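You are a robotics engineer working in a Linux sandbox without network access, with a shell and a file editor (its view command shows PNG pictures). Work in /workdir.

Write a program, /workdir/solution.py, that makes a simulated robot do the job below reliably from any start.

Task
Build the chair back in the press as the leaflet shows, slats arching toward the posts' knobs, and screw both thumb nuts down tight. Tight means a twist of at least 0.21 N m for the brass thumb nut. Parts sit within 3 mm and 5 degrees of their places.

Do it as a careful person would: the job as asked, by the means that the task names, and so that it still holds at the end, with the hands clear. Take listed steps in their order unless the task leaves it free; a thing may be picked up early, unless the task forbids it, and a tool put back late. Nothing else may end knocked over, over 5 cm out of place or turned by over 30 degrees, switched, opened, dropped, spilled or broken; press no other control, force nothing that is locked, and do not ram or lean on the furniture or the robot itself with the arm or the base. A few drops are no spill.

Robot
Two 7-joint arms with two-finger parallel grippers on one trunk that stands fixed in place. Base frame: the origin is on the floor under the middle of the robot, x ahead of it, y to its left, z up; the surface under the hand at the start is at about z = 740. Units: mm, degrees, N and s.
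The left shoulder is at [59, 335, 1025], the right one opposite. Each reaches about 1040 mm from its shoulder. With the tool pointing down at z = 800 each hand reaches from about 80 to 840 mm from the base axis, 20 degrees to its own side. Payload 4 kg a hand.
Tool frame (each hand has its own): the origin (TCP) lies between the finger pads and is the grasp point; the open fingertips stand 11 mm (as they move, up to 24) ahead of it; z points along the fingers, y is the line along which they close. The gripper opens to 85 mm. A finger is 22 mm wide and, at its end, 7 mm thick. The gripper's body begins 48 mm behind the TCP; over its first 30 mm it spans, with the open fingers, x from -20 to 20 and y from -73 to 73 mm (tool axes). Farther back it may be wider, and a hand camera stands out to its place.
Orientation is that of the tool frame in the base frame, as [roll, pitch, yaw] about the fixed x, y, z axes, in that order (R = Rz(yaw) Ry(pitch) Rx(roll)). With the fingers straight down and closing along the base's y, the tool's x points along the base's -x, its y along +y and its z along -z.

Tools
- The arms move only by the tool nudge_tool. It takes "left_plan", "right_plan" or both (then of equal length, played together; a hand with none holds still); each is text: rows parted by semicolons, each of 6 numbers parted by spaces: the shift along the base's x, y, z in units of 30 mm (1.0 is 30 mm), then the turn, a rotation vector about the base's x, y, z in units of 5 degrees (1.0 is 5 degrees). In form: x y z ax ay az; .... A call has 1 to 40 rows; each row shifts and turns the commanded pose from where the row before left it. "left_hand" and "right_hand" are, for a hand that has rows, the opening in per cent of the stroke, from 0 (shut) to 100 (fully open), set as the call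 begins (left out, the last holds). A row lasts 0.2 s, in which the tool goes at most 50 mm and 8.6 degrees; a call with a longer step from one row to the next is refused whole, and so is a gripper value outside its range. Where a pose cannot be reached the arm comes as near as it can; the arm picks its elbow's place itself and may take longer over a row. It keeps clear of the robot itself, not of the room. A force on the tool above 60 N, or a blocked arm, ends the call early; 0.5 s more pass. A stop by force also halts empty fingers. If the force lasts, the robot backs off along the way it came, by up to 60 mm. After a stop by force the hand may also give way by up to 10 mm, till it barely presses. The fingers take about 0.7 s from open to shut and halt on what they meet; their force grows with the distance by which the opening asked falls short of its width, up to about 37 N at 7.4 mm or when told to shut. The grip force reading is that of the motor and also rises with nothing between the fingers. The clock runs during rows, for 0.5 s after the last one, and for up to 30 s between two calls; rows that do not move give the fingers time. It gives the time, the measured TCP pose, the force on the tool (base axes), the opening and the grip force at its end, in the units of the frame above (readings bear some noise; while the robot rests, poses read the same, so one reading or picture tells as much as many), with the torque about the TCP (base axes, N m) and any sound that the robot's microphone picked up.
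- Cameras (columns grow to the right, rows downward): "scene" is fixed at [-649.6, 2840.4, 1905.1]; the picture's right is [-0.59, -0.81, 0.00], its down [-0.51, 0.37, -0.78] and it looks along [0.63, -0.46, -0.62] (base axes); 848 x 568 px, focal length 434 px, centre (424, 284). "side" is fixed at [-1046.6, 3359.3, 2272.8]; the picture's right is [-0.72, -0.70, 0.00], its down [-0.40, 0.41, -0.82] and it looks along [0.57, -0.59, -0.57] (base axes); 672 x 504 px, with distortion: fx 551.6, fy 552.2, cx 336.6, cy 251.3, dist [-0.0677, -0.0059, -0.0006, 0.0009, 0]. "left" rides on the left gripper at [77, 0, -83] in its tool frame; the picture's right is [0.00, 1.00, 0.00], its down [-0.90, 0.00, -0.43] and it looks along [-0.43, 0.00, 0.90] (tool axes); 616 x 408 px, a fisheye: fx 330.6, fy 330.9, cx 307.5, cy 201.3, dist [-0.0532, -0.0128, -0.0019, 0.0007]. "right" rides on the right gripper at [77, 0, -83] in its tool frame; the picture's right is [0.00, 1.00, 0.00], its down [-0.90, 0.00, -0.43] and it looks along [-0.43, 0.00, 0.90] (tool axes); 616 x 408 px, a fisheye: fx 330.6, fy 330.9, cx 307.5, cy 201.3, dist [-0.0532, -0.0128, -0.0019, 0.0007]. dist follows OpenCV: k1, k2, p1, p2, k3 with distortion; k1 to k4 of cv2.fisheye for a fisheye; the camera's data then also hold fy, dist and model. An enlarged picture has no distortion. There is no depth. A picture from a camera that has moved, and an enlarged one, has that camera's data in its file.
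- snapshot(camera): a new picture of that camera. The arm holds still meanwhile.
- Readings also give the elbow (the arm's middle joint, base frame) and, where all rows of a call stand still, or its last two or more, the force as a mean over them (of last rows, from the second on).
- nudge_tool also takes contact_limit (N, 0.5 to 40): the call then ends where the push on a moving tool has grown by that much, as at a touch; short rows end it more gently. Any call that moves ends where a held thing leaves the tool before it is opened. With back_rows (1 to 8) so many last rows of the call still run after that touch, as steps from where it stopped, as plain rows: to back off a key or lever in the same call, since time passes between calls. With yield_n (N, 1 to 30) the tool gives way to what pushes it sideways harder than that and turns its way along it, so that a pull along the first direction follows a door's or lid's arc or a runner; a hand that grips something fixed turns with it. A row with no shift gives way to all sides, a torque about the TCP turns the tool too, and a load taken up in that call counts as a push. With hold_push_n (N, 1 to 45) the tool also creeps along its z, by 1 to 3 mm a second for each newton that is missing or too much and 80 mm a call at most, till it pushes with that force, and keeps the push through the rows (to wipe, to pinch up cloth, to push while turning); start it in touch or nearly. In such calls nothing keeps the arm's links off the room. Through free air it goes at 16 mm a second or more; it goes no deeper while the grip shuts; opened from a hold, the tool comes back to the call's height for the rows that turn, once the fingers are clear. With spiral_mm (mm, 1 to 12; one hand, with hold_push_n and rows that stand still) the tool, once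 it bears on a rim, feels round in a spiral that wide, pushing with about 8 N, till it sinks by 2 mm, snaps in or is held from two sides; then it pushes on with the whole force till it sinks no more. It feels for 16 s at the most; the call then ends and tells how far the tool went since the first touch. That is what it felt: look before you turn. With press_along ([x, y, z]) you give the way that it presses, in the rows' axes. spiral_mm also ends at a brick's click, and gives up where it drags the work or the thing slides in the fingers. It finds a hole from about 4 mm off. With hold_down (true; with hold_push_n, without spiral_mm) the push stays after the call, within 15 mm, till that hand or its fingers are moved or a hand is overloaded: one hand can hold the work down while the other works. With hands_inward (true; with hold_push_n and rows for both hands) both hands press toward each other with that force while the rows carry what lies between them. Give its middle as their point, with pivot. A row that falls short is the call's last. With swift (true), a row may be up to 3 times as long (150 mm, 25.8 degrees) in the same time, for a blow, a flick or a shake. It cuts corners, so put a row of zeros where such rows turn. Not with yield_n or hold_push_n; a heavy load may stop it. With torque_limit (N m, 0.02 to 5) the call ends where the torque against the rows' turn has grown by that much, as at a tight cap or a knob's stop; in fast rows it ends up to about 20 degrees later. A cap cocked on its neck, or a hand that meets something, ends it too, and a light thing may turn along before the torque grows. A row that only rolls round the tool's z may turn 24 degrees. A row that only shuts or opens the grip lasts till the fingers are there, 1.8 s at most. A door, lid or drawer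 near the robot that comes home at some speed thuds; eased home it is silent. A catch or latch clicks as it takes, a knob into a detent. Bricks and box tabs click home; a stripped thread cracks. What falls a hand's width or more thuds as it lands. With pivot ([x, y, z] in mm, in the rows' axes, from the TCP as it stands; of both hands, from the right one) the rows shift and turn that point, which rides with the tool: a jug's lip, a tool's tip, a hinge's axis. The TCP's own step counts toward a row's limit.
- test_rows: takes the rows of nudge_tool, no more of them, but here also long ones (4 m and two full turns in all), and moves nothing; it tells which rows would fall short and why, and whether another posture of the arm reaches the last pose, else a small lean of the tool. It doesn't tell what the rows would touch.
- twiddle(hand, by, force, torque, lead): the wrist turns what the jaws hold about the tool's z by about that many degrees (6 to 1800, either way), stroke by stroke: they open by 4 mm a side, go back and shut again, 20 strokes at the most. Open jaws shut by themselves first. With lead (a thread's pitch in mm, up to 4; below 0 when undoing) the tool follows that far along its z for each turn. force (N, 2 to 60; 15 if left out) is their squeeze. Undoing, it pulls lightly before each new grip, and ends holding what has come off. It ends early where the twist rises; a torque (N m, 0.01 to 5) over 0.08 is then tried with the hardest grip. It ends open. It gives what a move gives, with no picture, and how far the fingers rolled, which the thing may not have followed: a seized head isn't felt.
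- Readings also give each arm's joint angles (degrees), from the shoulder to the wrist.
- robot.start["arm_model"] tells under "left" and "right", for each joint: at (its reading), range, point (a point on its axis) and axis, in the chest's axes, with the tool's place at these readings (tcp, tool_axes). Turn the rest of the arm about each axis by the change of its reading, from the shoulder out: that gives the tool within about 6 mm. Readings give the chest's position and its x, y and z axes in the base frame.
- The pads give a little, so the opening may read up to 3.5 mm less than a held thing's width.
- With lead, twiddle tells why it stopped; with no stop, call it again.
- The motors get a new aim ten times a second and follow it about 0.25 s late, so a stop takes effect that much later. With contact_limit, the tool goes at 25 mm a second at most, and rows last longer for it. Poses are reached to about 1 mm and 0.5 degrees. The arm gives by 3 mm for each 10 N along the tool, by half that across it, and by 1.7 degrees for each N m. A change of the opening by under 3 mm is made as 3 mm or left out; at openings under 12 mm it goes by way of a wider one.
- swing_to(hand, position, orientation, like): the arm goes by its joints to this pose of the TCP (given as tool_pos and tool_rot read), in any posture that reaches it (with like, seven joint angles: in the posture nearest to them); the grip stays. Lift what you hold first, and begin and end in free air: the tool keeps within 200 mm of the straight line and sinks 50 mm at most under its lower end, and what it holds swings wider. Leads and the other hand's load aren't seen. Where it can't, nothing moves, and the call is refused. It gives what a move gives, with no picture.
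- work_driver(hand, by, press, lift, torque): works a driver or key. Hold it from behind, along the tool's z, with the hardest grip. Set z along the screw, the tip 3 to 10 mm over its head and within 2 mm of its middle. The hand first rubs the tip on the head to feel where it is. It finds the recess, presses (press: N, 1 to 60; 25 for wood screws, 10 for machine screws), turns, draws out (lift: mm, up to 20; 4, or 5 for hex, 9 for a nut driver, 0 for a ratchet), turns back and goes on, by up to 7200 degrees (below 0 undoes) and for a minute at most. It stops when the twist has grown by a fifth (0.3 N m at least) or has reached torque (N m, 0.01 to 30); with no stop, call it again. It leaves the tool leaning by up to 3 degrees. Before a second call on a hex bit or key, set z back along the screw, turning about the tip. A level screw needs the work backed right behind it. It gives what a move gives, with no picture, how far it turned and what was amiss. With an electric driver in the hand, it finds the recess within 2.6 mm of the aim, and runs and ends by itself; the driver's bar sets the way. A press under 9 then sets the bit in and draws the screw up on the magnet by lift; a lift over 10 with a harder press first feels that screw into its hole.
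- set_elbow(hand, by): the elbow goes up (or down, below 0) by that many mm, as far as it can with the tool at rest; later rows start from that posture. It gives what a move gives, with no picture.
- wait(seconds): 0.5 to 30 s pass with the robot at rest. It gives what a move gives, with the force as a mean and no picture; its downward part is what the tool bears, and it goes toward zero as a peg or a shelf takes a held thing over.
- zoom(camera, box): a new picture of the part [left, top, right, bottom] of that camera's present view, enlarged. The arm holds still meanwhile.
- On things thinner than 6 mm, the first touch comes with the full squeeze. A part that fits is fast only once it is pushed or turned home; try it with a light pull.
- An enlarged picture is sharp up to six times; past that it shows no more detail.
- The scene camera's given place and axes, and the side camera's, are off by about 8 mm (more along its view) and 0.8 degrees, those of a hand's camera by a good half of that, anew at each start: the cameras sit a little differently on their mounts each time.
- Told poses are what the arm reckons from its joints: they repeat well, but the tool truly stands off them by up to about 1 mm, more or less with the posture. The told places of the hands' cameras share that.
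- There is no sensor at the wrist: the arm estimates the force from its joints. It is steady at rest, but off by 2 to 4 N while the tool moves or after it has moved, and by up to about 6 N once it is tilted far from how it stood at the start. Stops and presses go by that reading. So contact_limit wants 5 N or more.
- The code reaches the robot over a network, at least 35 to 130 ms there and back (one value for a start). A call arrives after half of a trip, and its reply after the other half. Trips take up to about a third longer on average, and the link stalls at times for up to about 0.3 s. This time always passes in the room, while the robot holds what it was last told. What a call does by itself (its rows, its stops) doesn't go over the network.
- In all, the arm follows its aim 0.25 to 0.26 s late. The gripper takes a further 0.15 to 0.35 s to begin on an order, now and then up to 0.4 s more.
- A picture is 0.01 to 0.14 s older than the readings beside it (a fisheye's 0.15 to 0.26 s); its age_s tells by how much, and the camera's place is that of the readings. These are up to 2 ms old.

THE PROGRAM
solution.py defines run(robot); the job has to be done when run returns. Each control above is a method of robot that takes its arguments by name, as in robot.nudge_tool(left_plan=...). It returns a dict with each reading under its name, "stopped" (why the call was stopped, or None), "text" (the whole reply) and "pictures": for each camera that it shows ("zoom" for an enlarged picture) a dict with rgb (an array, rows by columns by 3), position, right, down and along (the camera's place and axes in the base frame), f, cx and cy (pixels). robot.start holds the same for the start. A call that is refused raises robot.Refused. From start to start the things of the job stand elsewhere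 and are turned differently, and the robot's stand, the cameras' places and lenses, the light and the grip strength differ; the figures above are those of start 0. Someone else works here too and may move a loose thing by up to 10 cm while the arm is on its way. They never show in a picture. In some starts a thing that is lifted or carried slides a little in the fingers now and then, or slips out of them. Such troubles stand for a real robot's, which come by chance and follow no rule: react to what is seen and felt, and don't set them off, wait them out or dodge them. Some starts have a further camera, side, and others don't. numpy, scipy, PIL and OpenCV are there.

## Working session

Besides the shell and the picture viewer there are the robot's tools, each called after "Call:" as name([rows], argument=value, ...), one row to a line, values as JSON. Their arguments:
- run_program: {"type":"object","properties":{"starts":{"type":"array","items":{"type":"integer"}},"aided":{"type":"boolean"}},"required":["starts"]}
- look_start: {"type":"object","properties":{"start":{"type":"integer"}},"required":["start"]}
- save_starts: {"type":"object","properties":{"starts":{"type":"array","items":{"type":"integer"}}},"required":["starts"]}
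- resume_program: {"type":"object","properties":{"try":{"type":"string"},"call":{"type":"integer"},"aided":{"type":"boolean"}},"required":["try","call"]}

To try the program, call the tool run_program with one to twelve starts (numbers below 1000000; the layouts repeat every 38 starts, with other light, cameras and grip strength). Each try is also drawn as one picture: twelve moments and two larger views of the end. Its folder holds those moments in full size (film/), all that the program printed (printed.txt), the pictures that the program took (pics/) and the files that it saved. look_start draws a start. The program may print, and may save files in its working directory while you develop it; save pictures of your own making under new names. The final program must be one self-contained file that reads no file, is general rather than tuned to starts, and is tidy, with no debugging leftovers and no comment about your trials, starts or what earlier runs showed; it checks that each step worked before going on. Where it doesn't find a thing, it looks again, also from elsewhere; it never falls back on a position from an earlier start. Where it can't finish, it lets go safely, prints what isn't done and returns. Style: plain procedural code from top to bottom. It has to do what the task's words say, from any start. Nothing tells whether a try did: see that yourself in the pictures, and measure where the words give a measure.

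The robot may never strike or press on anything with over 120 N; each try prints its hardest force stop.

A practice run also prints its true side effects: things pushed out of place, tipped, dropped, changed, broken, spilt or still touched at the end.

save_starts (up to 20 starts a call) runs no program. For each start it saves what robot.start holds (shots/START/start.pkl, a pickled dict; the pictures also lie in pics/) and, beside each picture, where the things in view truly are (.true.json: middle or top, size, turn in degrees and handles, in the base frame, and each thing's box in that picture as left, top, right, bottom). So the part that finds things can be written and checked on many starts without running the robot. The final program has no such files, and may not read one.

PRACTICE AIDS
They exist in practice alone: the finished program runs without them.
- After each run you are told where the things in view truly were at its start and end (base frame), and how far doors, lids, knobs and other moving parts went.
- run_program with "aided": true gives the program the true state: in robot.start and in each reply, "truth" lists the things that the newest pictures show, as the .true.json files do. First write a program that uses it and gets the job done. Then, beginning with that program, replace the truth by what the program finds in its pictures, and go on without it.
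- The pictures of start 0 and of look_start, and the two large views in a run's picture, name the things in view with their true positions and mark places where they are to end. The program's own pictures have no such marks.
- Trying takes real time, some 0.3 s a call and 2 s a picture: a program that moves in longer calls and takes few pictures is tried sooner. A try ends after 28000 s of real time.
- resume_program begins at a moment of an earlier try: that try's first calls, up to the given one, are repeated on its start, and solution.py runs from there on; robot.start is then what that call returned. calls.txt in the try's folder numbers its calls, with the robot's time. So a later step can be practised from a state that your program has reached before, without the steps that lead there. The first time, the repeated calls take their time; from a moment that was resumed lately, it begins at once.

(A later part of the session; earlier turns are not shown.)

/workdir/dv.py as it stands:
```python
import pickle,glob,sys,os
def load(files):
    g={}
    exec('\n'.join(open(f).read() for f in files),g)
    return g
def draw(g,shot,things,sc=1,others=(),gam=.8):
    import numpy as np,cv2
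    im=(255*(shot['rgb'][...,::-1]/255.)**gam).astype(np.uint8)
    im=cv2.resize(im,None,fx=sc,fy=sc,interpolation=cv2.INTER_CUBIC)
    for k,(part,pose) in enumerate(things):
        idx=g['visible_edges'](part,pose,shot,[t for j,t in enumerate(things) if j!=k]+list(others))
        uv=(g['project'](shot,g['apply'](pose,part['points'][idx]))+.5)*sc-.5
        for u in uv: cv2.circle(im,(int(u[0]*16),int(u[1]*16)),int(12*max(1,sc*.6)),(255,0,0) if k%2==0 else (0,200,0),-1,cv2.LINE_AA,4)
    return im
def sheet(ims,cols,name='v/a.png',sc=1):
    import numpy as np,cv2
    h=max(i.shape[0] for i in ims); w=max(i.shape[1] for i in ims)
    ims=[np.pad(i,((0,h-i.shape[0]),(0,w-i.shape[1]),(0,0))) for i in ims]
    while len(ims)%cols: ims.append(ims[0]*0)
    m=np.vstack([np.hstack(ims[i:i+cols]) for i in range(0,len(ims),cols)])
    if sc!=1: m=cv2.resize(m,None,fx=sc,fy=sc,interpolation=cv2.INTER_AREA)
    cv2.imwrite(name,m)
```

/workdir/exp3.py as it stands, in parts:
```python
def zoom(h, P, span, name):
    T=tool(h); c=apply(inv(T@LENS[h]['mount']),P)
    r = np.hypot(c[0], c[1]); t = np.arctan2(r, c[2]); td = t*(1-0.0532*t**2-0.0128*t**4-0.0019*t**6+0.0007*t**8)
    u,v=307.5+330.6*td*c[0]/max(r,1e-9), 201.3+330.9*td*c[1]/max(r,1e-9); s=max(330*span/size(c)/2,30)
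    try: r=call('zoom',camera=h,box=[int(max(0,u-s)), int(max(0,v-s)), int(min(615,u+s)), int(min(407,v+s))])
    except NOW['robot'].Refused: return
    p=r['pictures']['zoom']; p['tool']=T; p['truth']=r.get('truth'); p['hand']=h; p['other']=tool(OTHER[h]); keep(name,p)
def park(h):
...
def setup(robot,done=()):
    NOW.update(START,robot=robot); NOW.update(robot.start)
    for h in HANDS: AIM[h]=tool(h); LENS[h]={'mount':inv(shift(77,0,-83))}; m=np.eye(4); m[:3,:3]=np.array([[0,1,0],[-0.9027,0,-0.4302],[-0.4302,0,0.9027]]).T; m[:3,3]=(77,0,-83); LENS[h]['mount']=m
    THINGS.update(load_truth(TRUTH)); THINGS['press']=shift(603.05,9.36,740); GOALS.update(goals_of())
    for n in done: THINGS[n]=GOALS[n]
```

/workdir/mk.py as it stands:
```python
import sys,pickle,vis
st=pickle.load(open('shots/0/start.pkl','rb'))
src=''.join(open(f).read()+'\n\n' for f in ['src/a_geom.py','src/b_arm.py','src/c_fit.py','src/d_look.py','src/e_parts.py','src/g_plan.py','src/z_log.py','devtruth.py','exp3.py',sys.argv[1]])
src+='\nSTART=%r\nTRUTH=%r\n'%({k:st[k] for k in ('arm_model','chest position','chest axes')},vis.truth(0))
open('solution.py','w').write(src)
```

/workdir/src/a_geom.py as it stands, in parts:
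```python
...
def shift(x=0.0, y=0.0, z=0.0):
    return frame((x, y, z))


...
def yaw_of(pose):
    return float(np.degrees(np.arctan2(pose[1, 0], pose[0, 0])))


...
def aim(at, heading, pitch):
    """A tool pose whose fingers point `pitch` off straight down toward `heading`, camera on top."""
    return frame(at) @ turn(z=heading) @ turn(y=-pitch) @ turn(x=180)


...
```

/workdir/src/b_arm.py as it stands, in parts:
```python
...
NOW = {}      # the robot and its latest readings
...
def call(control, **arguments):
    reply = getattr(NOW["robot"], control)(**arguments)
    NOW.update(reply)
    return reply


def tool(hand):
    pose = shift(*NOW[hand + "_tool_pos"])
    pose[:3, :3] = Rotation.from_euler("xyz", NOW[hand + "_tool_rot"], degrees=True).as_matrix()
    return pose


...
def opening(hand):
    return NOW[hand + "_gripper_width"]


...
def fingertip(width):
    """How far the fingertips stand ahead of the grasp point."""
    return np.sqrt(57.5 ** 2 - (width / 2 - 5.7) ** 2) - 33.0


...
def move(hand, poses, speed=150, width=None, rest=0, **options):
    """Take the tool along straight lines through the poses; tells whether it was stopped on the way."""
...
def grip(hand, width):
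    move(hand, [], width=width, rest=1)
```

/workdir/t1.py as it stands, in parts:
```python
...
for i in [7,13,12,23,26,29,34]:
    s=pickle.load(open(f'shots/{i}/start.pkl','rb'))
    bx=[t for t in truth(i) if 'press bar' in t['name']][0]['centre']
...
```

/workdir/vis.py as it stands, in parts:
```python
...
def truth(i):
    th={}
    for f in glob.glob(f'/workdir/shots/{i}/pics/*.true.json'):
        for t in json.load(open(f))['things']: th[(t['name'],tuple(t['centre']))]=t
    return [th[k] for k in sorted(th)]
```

```bash
cd /workdir; cat > e8.py <<'E'
def run(robot):
    setup(robot,['post lower','rung 0','rung 1','rung 2','slat 0','slat 1','slat 2','post upper','saddle 0','saddle 1','bar 0'])
    def at(hd,z,p=30,y=249.36): return aim((603,y,z),hd,p)@shift(x=5*np.sin(np.radians(p)),z=5-fingertip(31))
    def say(R): zoom(h,R,70,'s'); print('  SAY  ',[(t['name'][:9],t['centre'][2],t['yaw']) for t in NOW['truth'] if t['name'][:5] in('brass','press')])
    h='right'; R=(603,-230.64,990); z=977
    def row(s): return '0 0 0 0 0 %.4f'%(s/5)
    move(h,[at(a,z,0,R[1]) for a in (-120,-90,-60,-30,0,30,45)])
    for w in (0,42,0):
        grip(h,w); out=[]
        for a in range(39,-52,-6):
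            move(h,[at(a,z,0,R[1])]); out.append((a,round(yaw_of(tool(h))-a,1),NOW['right_ft_torque'][2],opening(h),NOW['right_grasp_force']))
        print('OUT',w,out,np.mean(out,axis=0).round(2)); say(R)
        grip(h,42); move(h,[at(a,z,0,R[1]) for a in (-30,0,30,45)])
    for t in (0.15,0.21,0.26,0.32):
        r=call('twiddle',hand=h,by=60,lead=1.25,torque=t,force=40); print('TW',t,r['stopped'],r['text'][-200:].split('\n')[-3:]); say(R)
E
python3 mk.py e8.py
```

```text
(no output)
```

Call:
resume_program(try="024_start0", call=462, aided=true)

```text
start 0: the program ran to its end; ended at 1074 s after 69 calls; force stops 0; side effects: none; picture: runs/025_start0/film.png
truly, at the start (base frame, mm): ash chair post middle [361.0, -34.0, 754.0], turned -92.0 degrees; ash chair post middle [419.0, 93.0, 754.0], turned -89.0 degrees; short oak rung middle [450.0, 454.0, 818.0], turned -90.0 degrees; short oak rung middle [505.0, 454.0, 818.0], turned -90.0 degrees; short oak rung middle [560.0, 454.0, 818.0], turned -90.0 degrees; arched cherry slat middle [451.0, 382.0, 818.0], turned -90.0 degrees; arched cherry slat middle [506.0, 382.0, 818.0], turned -90.0 degrees; arched cherry slat middle [561.0, 382.0, 818.0], turned -90.0 degrees; walnut saddle block middle [436.0, -351.0, 752.0], turned -29.0 degrees; walnut saddle block middle [341.0, -377.0, 752.0], turned -174.0 degrees; press bar middle [521.0, 27.0, 750.0], turned -88.0 degrees; steel washer middle [621.0, -319.0, 756.0], turned -107.0 degrees; steel washer middle [601.0, -386.0, 756.0], turned -107.0 degrees; brass thumb nut middle [357.0, -292.0, 747.0], turned -87.0 degrees; brass thumb nut middle [414.0, -417.0, 747.0], turned -67.0 degrees
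truly, at the end (base frame, mm): ash chair post middle [603.0, 3.0, 782.0], turned -90.0 degrees; ash chair post middle [603.0, 3.0, 920.0], turned -90.0 degrees; short oak rung middle [603.0, 170.0, 850.0], turned -135.0 degrees; short oak rung middle [603.0, 110.0, 851.0], turned -150.0 degrees; short oak rung middle [603.0, 50.0, 851.0], turned -150.0 degrees; arched cherry slat middle [603.0, -21.0, 851.0], turned -90.0 degrees; arched cherry slat middle [603.0, -81.0, 851.0], turned -90.0 degrees; arched cherry slat middle [603.0, -141.0, 851.0], turned -90.0 degrees; walnut saddle block middle [603.0, 139.0, 933.0], turned 90.0 degrees; walnut saddle block middle [602.0, -105.0, 934.0], turned 90.0 degrees; press bar middle [602.0, 10.0, 955.0], turned -90.0 degrees; steel washer middle [602.0, -230.0, 967.0], turned -51.0 degrees; brass thumb nut middle [603.0, -230.0, 976.0], turned 90.0 degrees; brass thumb nut middle [603.0, 250.0, 976.0], turned -78.0 degrees; leaflet middle [828.0, -194.0, 873.0], turned -93.0 degrees; washer rest middle [611.0, -352.0, 747.0], turned -107.0 degrees
#60 1020s nudge r [602.9, -229.9, 996.1] [179.9, 0.1, -50.9] F [0.2, -0.1, 0.7] T [-0.03, 0.15, -0.14] w 42.5 J [16, 35, 11, 66, -7, 79, -56]  {'right_hand': 49.41} 
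   #61 1024s nudge r [603.0, -230.5, 996.6] [179.8, 0.2, 45.2] F [1.4, 0.2, 0.4] T [-0.01, 0.37, -0.08] w 42.5 J [5, 36, -10, 65, 6, 79, 30]   
   #62 1036s twidd r [602.8, -230.1, 996.6] [179.9, 0.2, 44.8] F [1.1, -0.1, 1.5] T [0.0, 0.36, -0.08] w 47.4 J [5, 36, -10, 65, 6, 79, 30]  {'by': 60, 'lead': 1.25, 'torque': 0.15, 'force': 40} fingers rolled: 1.0 | strokes: 2 | stopped: the twist at the wrist rose to the torque asked for
TW 0.15 the twist at the wrist rose to the torque asked for ['fingers rolled: 1.0', 'strokes: 2', 'stopped: the twist at the wrist rose to the torque asked for']
  SAY   [('press bar', 955.0, -90.0), ('brass thu', 976.0, 91.0), ('brass thu', 976.0, -78.0)]
   #64 1049s twidd r [603.0, -229.9, 996.6] [179.8, 0.2, 43.8] F [1.2, -0.5, 0.9] T [0.08, 0.44, -0.02] w 47.4 J [5, 36, -9, 65, 6, 79, 29]  {'by': 60, 'lead': 1.25, 'torque': 0.21, 'force': 40} fingers rolled: 1.0 | strokes: 2 | stopped: the twist at the wrist rose to the torque asked for
TW 0.21 the twist at the wrist rose to the torque asked for ['fingers rolled: 1.0', 'strokes: 2', 'stopped: the twist at the wrist rose to the torque asked for']
  SAY   [('press bar', 955.0, -90.0), ('brass thu', 976.0, 90.0), ('brass thu', 976.0, -78.0)]
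   #66 1062s twidd r [603.0, -229.6, 996.6] [179.8, 0.3, 43.0] F [0.0, -0.5, 0.6] T [0.0, 0.05, -0.16] w 47.4 J [5, 36, -9, 65, 6, 79, 28]  {'by': 60, 'lead': 1.25, 'torque': 0.26, 'force': 40} fingers rolled: 1.0 | strokes: 2 | stopped: the twist at the wrist rose to the torque asked for
TW 0.26 the twist at the wrist rose to the torque asked for ['fingers rolled: 1.0', 'strokes: 2', 'stopped: the twist at the wrist rose to the torque asked for']
  SAY   [('press bar', 955.0, -90.0), ('brass thu', 976.0, 90.0), ('brass thu', 976.0, -78.0)]
   #68 1074s twidd r [603.2, -229.4, 996.7] [179.7, 0.4, 42.9] F [0.4, -1.0, 0.7] T [0.25, 0.3, -0.11] w 47.4 J [5, 36, -9, 65, 6, 79, 28]  {'by': 60, 'lead': 1.25, 'torque': 0.32, 'force': 40} fingers rolled: 0.0 | strokes: 2 | stopped: the twist at the wrist rose to the torque asked for
TW 0.32 the twist at the wrist rose to the torque asked for ['fingers rolled: 0.0', 'strokes: 2', 'stopped: the twist at the wrist rose to the torque asked for']
  SAY   [('press bar', 955.0, -90.0), ('brass thu', 976.0, 90.0), ('brass thu', 976.0, -78.0)]
```

```bash
cd /workdir; cat runs/025_start0/printed.txt | grep "OUT\|TW\|SAY\|twidd" | cut -c1-700
```

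```text
OUT 0 [(39, 1.2, 0.37, 31.4, 36.3), (33, 0.6, 0.04, 31.8, 36.4), (27, 0.6, 0.09, 31.8, 36.8), (21, 0.2, -0.08, 31.4, 36.7), (15, 0.5, 0.13, 30.7, 36.4), (9, 1.1, 0.29, 31.4, 36.3), (3, 0.7, 0.15, 31.8, 36.9), (-3, 0.3, 0.03, 31.8, 36.4), (-9, -0.1, -0.09, 31.4, 36.6), (-15, 0.7, 0.07, 30.7, 36.8), (-21, 1.1, 0.26, 31.4, 36.0), (-27, 0.7, 0.13, 31.8, 36.3), (-33, 0.7, 0.08, 31.8, 36.7), (-39, 0.3, -0.03, 31.4, 36.8), (-45, 0.5, 0.08, 30.7, 37.3), (-51, 1.1, 0.38, 31.4, 37.0)] [-6.    0.64  0.12 31.42 36.61]
  SAY   [('press bar', 955.0, -90.0), ('brass thu', 976.0, 90.0), ('brass thu', 976.0, -78.0)]
OUT 42 [(39, 0.1, 0.01, 42.5, 0.1), (33, 0.1, -0.05, 42.5, 0.1), (27, -0.2, -0.08, 42.5, 0.0), (21, 0.0, -0.08, 42.5, 0.1), (15, 0.1, -0.1, 42.5, 0.1), (9, -0.2, -0.08, 42.5, 0.0), (3, 0.2, -0.1, 42.5, 0.0), (-3, -0.2, 0.01, 42.5, 0.0), (-9, -0.1, 0.02, 42.5, 0.1), (-15, 0.1, -0.1, 42.5, 0.0), (-21, -0.2, -0.28, 42.5, 0.2), (-27, 0.1, -0.32, 42.5, 0.0), (-33, 0.1, -0.21, 42.5, 0.2), (-39, 0.1, -0.26, 42.5, 0.0), (-45, -0.3, -0.31, 42.5, 0.0), (-51, 0.0, -0.32, 42.5, 0.2)] [-6.00e+00 -2.00e-02 -1.40e-01  4.25e+01  7.00e-02]
  SAY   [('press bar', 955.0, -90.0), ('brass thu', 976.0, 90.0), ('brass thu', 976.0, -78.0)]
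OUT 0 [(39, 0.9, 0.52, 31.4, 36.3), (33, 0.5, 0.33, 31.8, 36.5), (27, 0.6, 0.23, 31.8, 36.7), (21, 0.2, 0.01, 31.4, 36.7), (15, 0.5, 0.25, 30.7, 36.5), (9, 1.1, 0.53, 31.4, 36.6), (3, 0.8, 0.39, 31.8, 37.3), (-3, 0.3, 0.22, 31.8, 36.8), (-9, -0.0, 0.04, 31.4, 37.0), (-15, 0.4, 0.21, 30.7, 37.1), (-21, 0.9, 0.39, 31.4, 36.2), (-27, 0.6, 0.23, 31.8, 37.0), (-33, 0.6, -0.02, 31.8, 36.6), (-39, 0.3, -0.16, 31.4, 37.2), (-45, 0.4, 0.01, 30.7, 36.9), (-51, 1.1, 0.44, 31.4, 37.0)] [-6.    0.57  0.23 31.42 36.78]
  SAY   [('press bar', 955.0, -90.0), ('brass thu', 976.0, 90.0), ('brass thu', 976.0, -78.0)]
   #62 1036s twidd r [602.8, -230.1, 996.6] [179.9, 0.2, 44.8] F [1.1, -0.1, 1.5] T [0.0, 0.36, -0.08] w 47.4 J [5, 36, -10, 65, 6, 79, 30]  {'by': 60, 'lead': 1.25, 'torque': 0.15, 'force': 40} fingers rolled: 1.0 | strokes: 2 | stopped: the twist at the wrist rose to the torque asked for
TW 0.15 the twist at the wrist rose to the torque asked for ['fingers rolled: 1.0', 'strokes: 2', 'stopped: the twist at the wrist rose to the torque asked for']
  SAY   [('press bar', 955.0, -90.0), ('brass thu', 976.0, 91.0), ('brass thu', 976.0, -78.0)]
   #64 1049s twidd r [603.0, -229.9, 996.6] [179.8, 0.2, 43.8] F [1.2, -0.5, 0.9] T [0.08, 0.44, -0.02] w 47.4 J [5, 36, -9, 65, 6, 79, 29]  {'by': 60, 'lead': 1.25, 'torque': 0.21, 'force': 40} fingers rolled: 1.0 | strokes: 2 | stopped: the twist at the wrist rose to the torque asked for
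TW 0.21 the twist at the wrist rose to the torque asked for ['fingers rolled: 1.0', 'strokes: 2', 'stopped: the twist at the wrist rose to the torque asked for']
  SAY   [('press bar', 955.0, -90.0), ('brass thu', 976.0, 90.0), ('brass thu', 976.0, -78.0)]
   #66 1062s twidd r [603.0, -229.6, 996.6] [179.8, 0.3, 43.0] F [0.0, -0.5, 0.6] T [0.0, 0.05, -0.16] w 47.4 J [5, 36, -9, 65, 6, 79, 28]  {'by': 60, 'lead': 1.25, 'torque': 0.26, 'force': 40} fingers rolled: 1.0 | strokes: 2 | stopped: the twist at the wrist rose to the torque asked for
TW 0.26 the twist at the wrist rose to the torque asked for ['fingers rolled: 1.0', 'strokes: 2', 'stopped: the twist at the wrist rose to the torque asked for']
  SAY   [('press bar', 955.0, -90.0), ('brass thu', 976.0, 90.0), ('brass thu', 976.0, -78.0)]
   #68 1074s twidd r [603.2, -229.4, 996.7] [179.7, 0.4, 42.9] F [0.4, -1.0, 0.7] T [0.25, 0.3, -0.11] w 47.4 J [5, 36, -9, 65, 6, 79, 28]  {'by': 60, 'lead': 1.25, 'torque': 0.32, 'force': 40} fingers rolled: 0.0 | strokes: 2 | stopped: the twist at the wrist rose to the torque asked for
TW 0.32 the twist at the wrist rose to the torque asked for ['fingers rolled: 0.0', 'strokes: 2', 'stopped: the twist at the wrist rose to the torque asked for']
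  SAY   [('press bar', 955.0, -90.0), ('brass thu', 976.0, 90.0), ('brass thu', 976.0, -78.0)]
```

```bash
cd /workdir; python3 - <<'E'
import pickle,cv2,numpy as np,vis
from dv import sheet
ims=[]
for i in (1,2,5,8,12,13,18,23,26):
    s=pickle.load(open(f'shots/{i}/start.pkl','rb'))
    a=np.ascontiguousarray(s['pictures']['right']['rgb'][...,::-1]); cv2.putText(a,str(i),(5,20),0,.7,(0,0,255),2); ims.append(a)
sheet(ims,3,sc=.85)
for i in range(0,38,3):
    s=pickle.load(open(f'shots/{i}/start.pkl','rb')); p=s['pictures']['right']
    print(i,s['left_tool_pos'],s['left_tool_rot'],s['right_tool_pos'],s['right_tool_rot'],p['rgb'].shape,round(p['f']),p.get('model'),[(int(t['yaw']),t['tilt'],t['centre'][0]) for t in vis.truth(i) if 'post' in t['name']])
E
```

```text
0 [415.3, 197.0, 1148.4] [-180.0, 0.0, 179.9] [355.2, -123.6, 1166.9] [-180.0, 0.0, -180.0] (408, 616, 3) 331 fisheye [(-92, 0, 361.0), (-89, 180, 419.0)]
3 [356.3, 120.3, 1160.4] [-180.0, 0.0, 179.9] [440.2, -132.8, 1114.2] [180.0, 0.0, -180.0] (408, 616, 3) 331 fisheye [(-96, 0, 454.0), (-91, 180, 523.0)]
6 [439.0, 136.1, 1123.2] [-180.0, 0.0, 180.0] [422.6, -181.0, 1116.5] [180.0, 0.0, -180.0] (408, 616, 3) 331 fisheye [(-85, 0, 398.0), (-94, 180, 488.0)]
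9 [360.8, 105.7, 1181.5] [-180.0, 0.0, 179.9] [393.9, -238.3, 1132.3] [180.0, 0.1, 179.9] (408, 616, 3) 331 fisheye [(-91, 0, 376.0), (-80, 180, 480.0)]
12 [361.2, 103.6, 1186.4] [-180.0, -0.1, 180.0] [415.9, -196.8, 1143.6] [179.9, 0.1, 179.9] (408, 616, 3) 331 fisheye [(97, 0, 399.0), (-91, 180, 486.0)]
15 [355.2, 124.5, 1166.3] [180.0, 0.0, 180.0] [414.9, -197.4, 1099.9] [180.0, 0.0, -179.9] (408, 616, 3) 331 fisheye [(89, 0, 504.0), (-96, 180, 571.0)]
18 [369.3, 71.5, 1154.2] [180.0, 0.0, 180.0] [383.6, -254.2, 1159.8] [-179.9, 0.1, 179.9] (408, 616, 3) 331 fisheye [(-88, 0, 503.0), (-93, 180, 565.0)]
21 [300.6, 584.6, 1188.0] [179.9, 0.1, 179.8] [440.5, -129.9, 1097.0] [-179.9, 0.1, -180.0] (408, 616, 3) 331 fisheye [(83, 0, 449.0), (-89, 180, 530.0)]
24 [433.2, 153.2, 1073.9] [-180.0, -0.1, 179.9] [427.6, -170.3, 1132.5] [-179.9, 0.0, -179.9] (408, 616, 3) 331 fisheye [(-87, 0, 353.0), (-90, 180, 463.0)]
27 [437.9, 140.6, 1111.2] [180.0, 0.0, -180.0] [409.9, -208.4, 1168.8] [-180.0, 0.0, -180.0] (408, 616, 3) 331 fisheye [(-98, 0, 455.0), (-92, 180, 552.0)]
30 [446.5, 108.9, 1123.3] [180.0, 0.0, 179.9] [385.4, -251.0, 1191.3] [180.0, 0.0, 179.9] (408, 616, 3) 331 fisheye [(-89, 0, 388.0), (-87, 180, 462.0)]
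33 [442.6, 124.3, 1104.3] [180.0, 0.1, 179.9] [445.7, -311.0, 1104.5] [180.0, 0.0, -180.0] (408, 616, 3) 331 fisheye [(-95, 0, 446.0), (-92, 180, 542.0)]
36 [339.9, 161.2, 1195.0] [179.9, 0.0, 180.0] [418.6, -190.0, 1109.2] [179.9, 0.1, -180.0] (408, 616, 3) 331 fisheye [(-95, 0, 391.0), (-91, 180, 468.0)]
```

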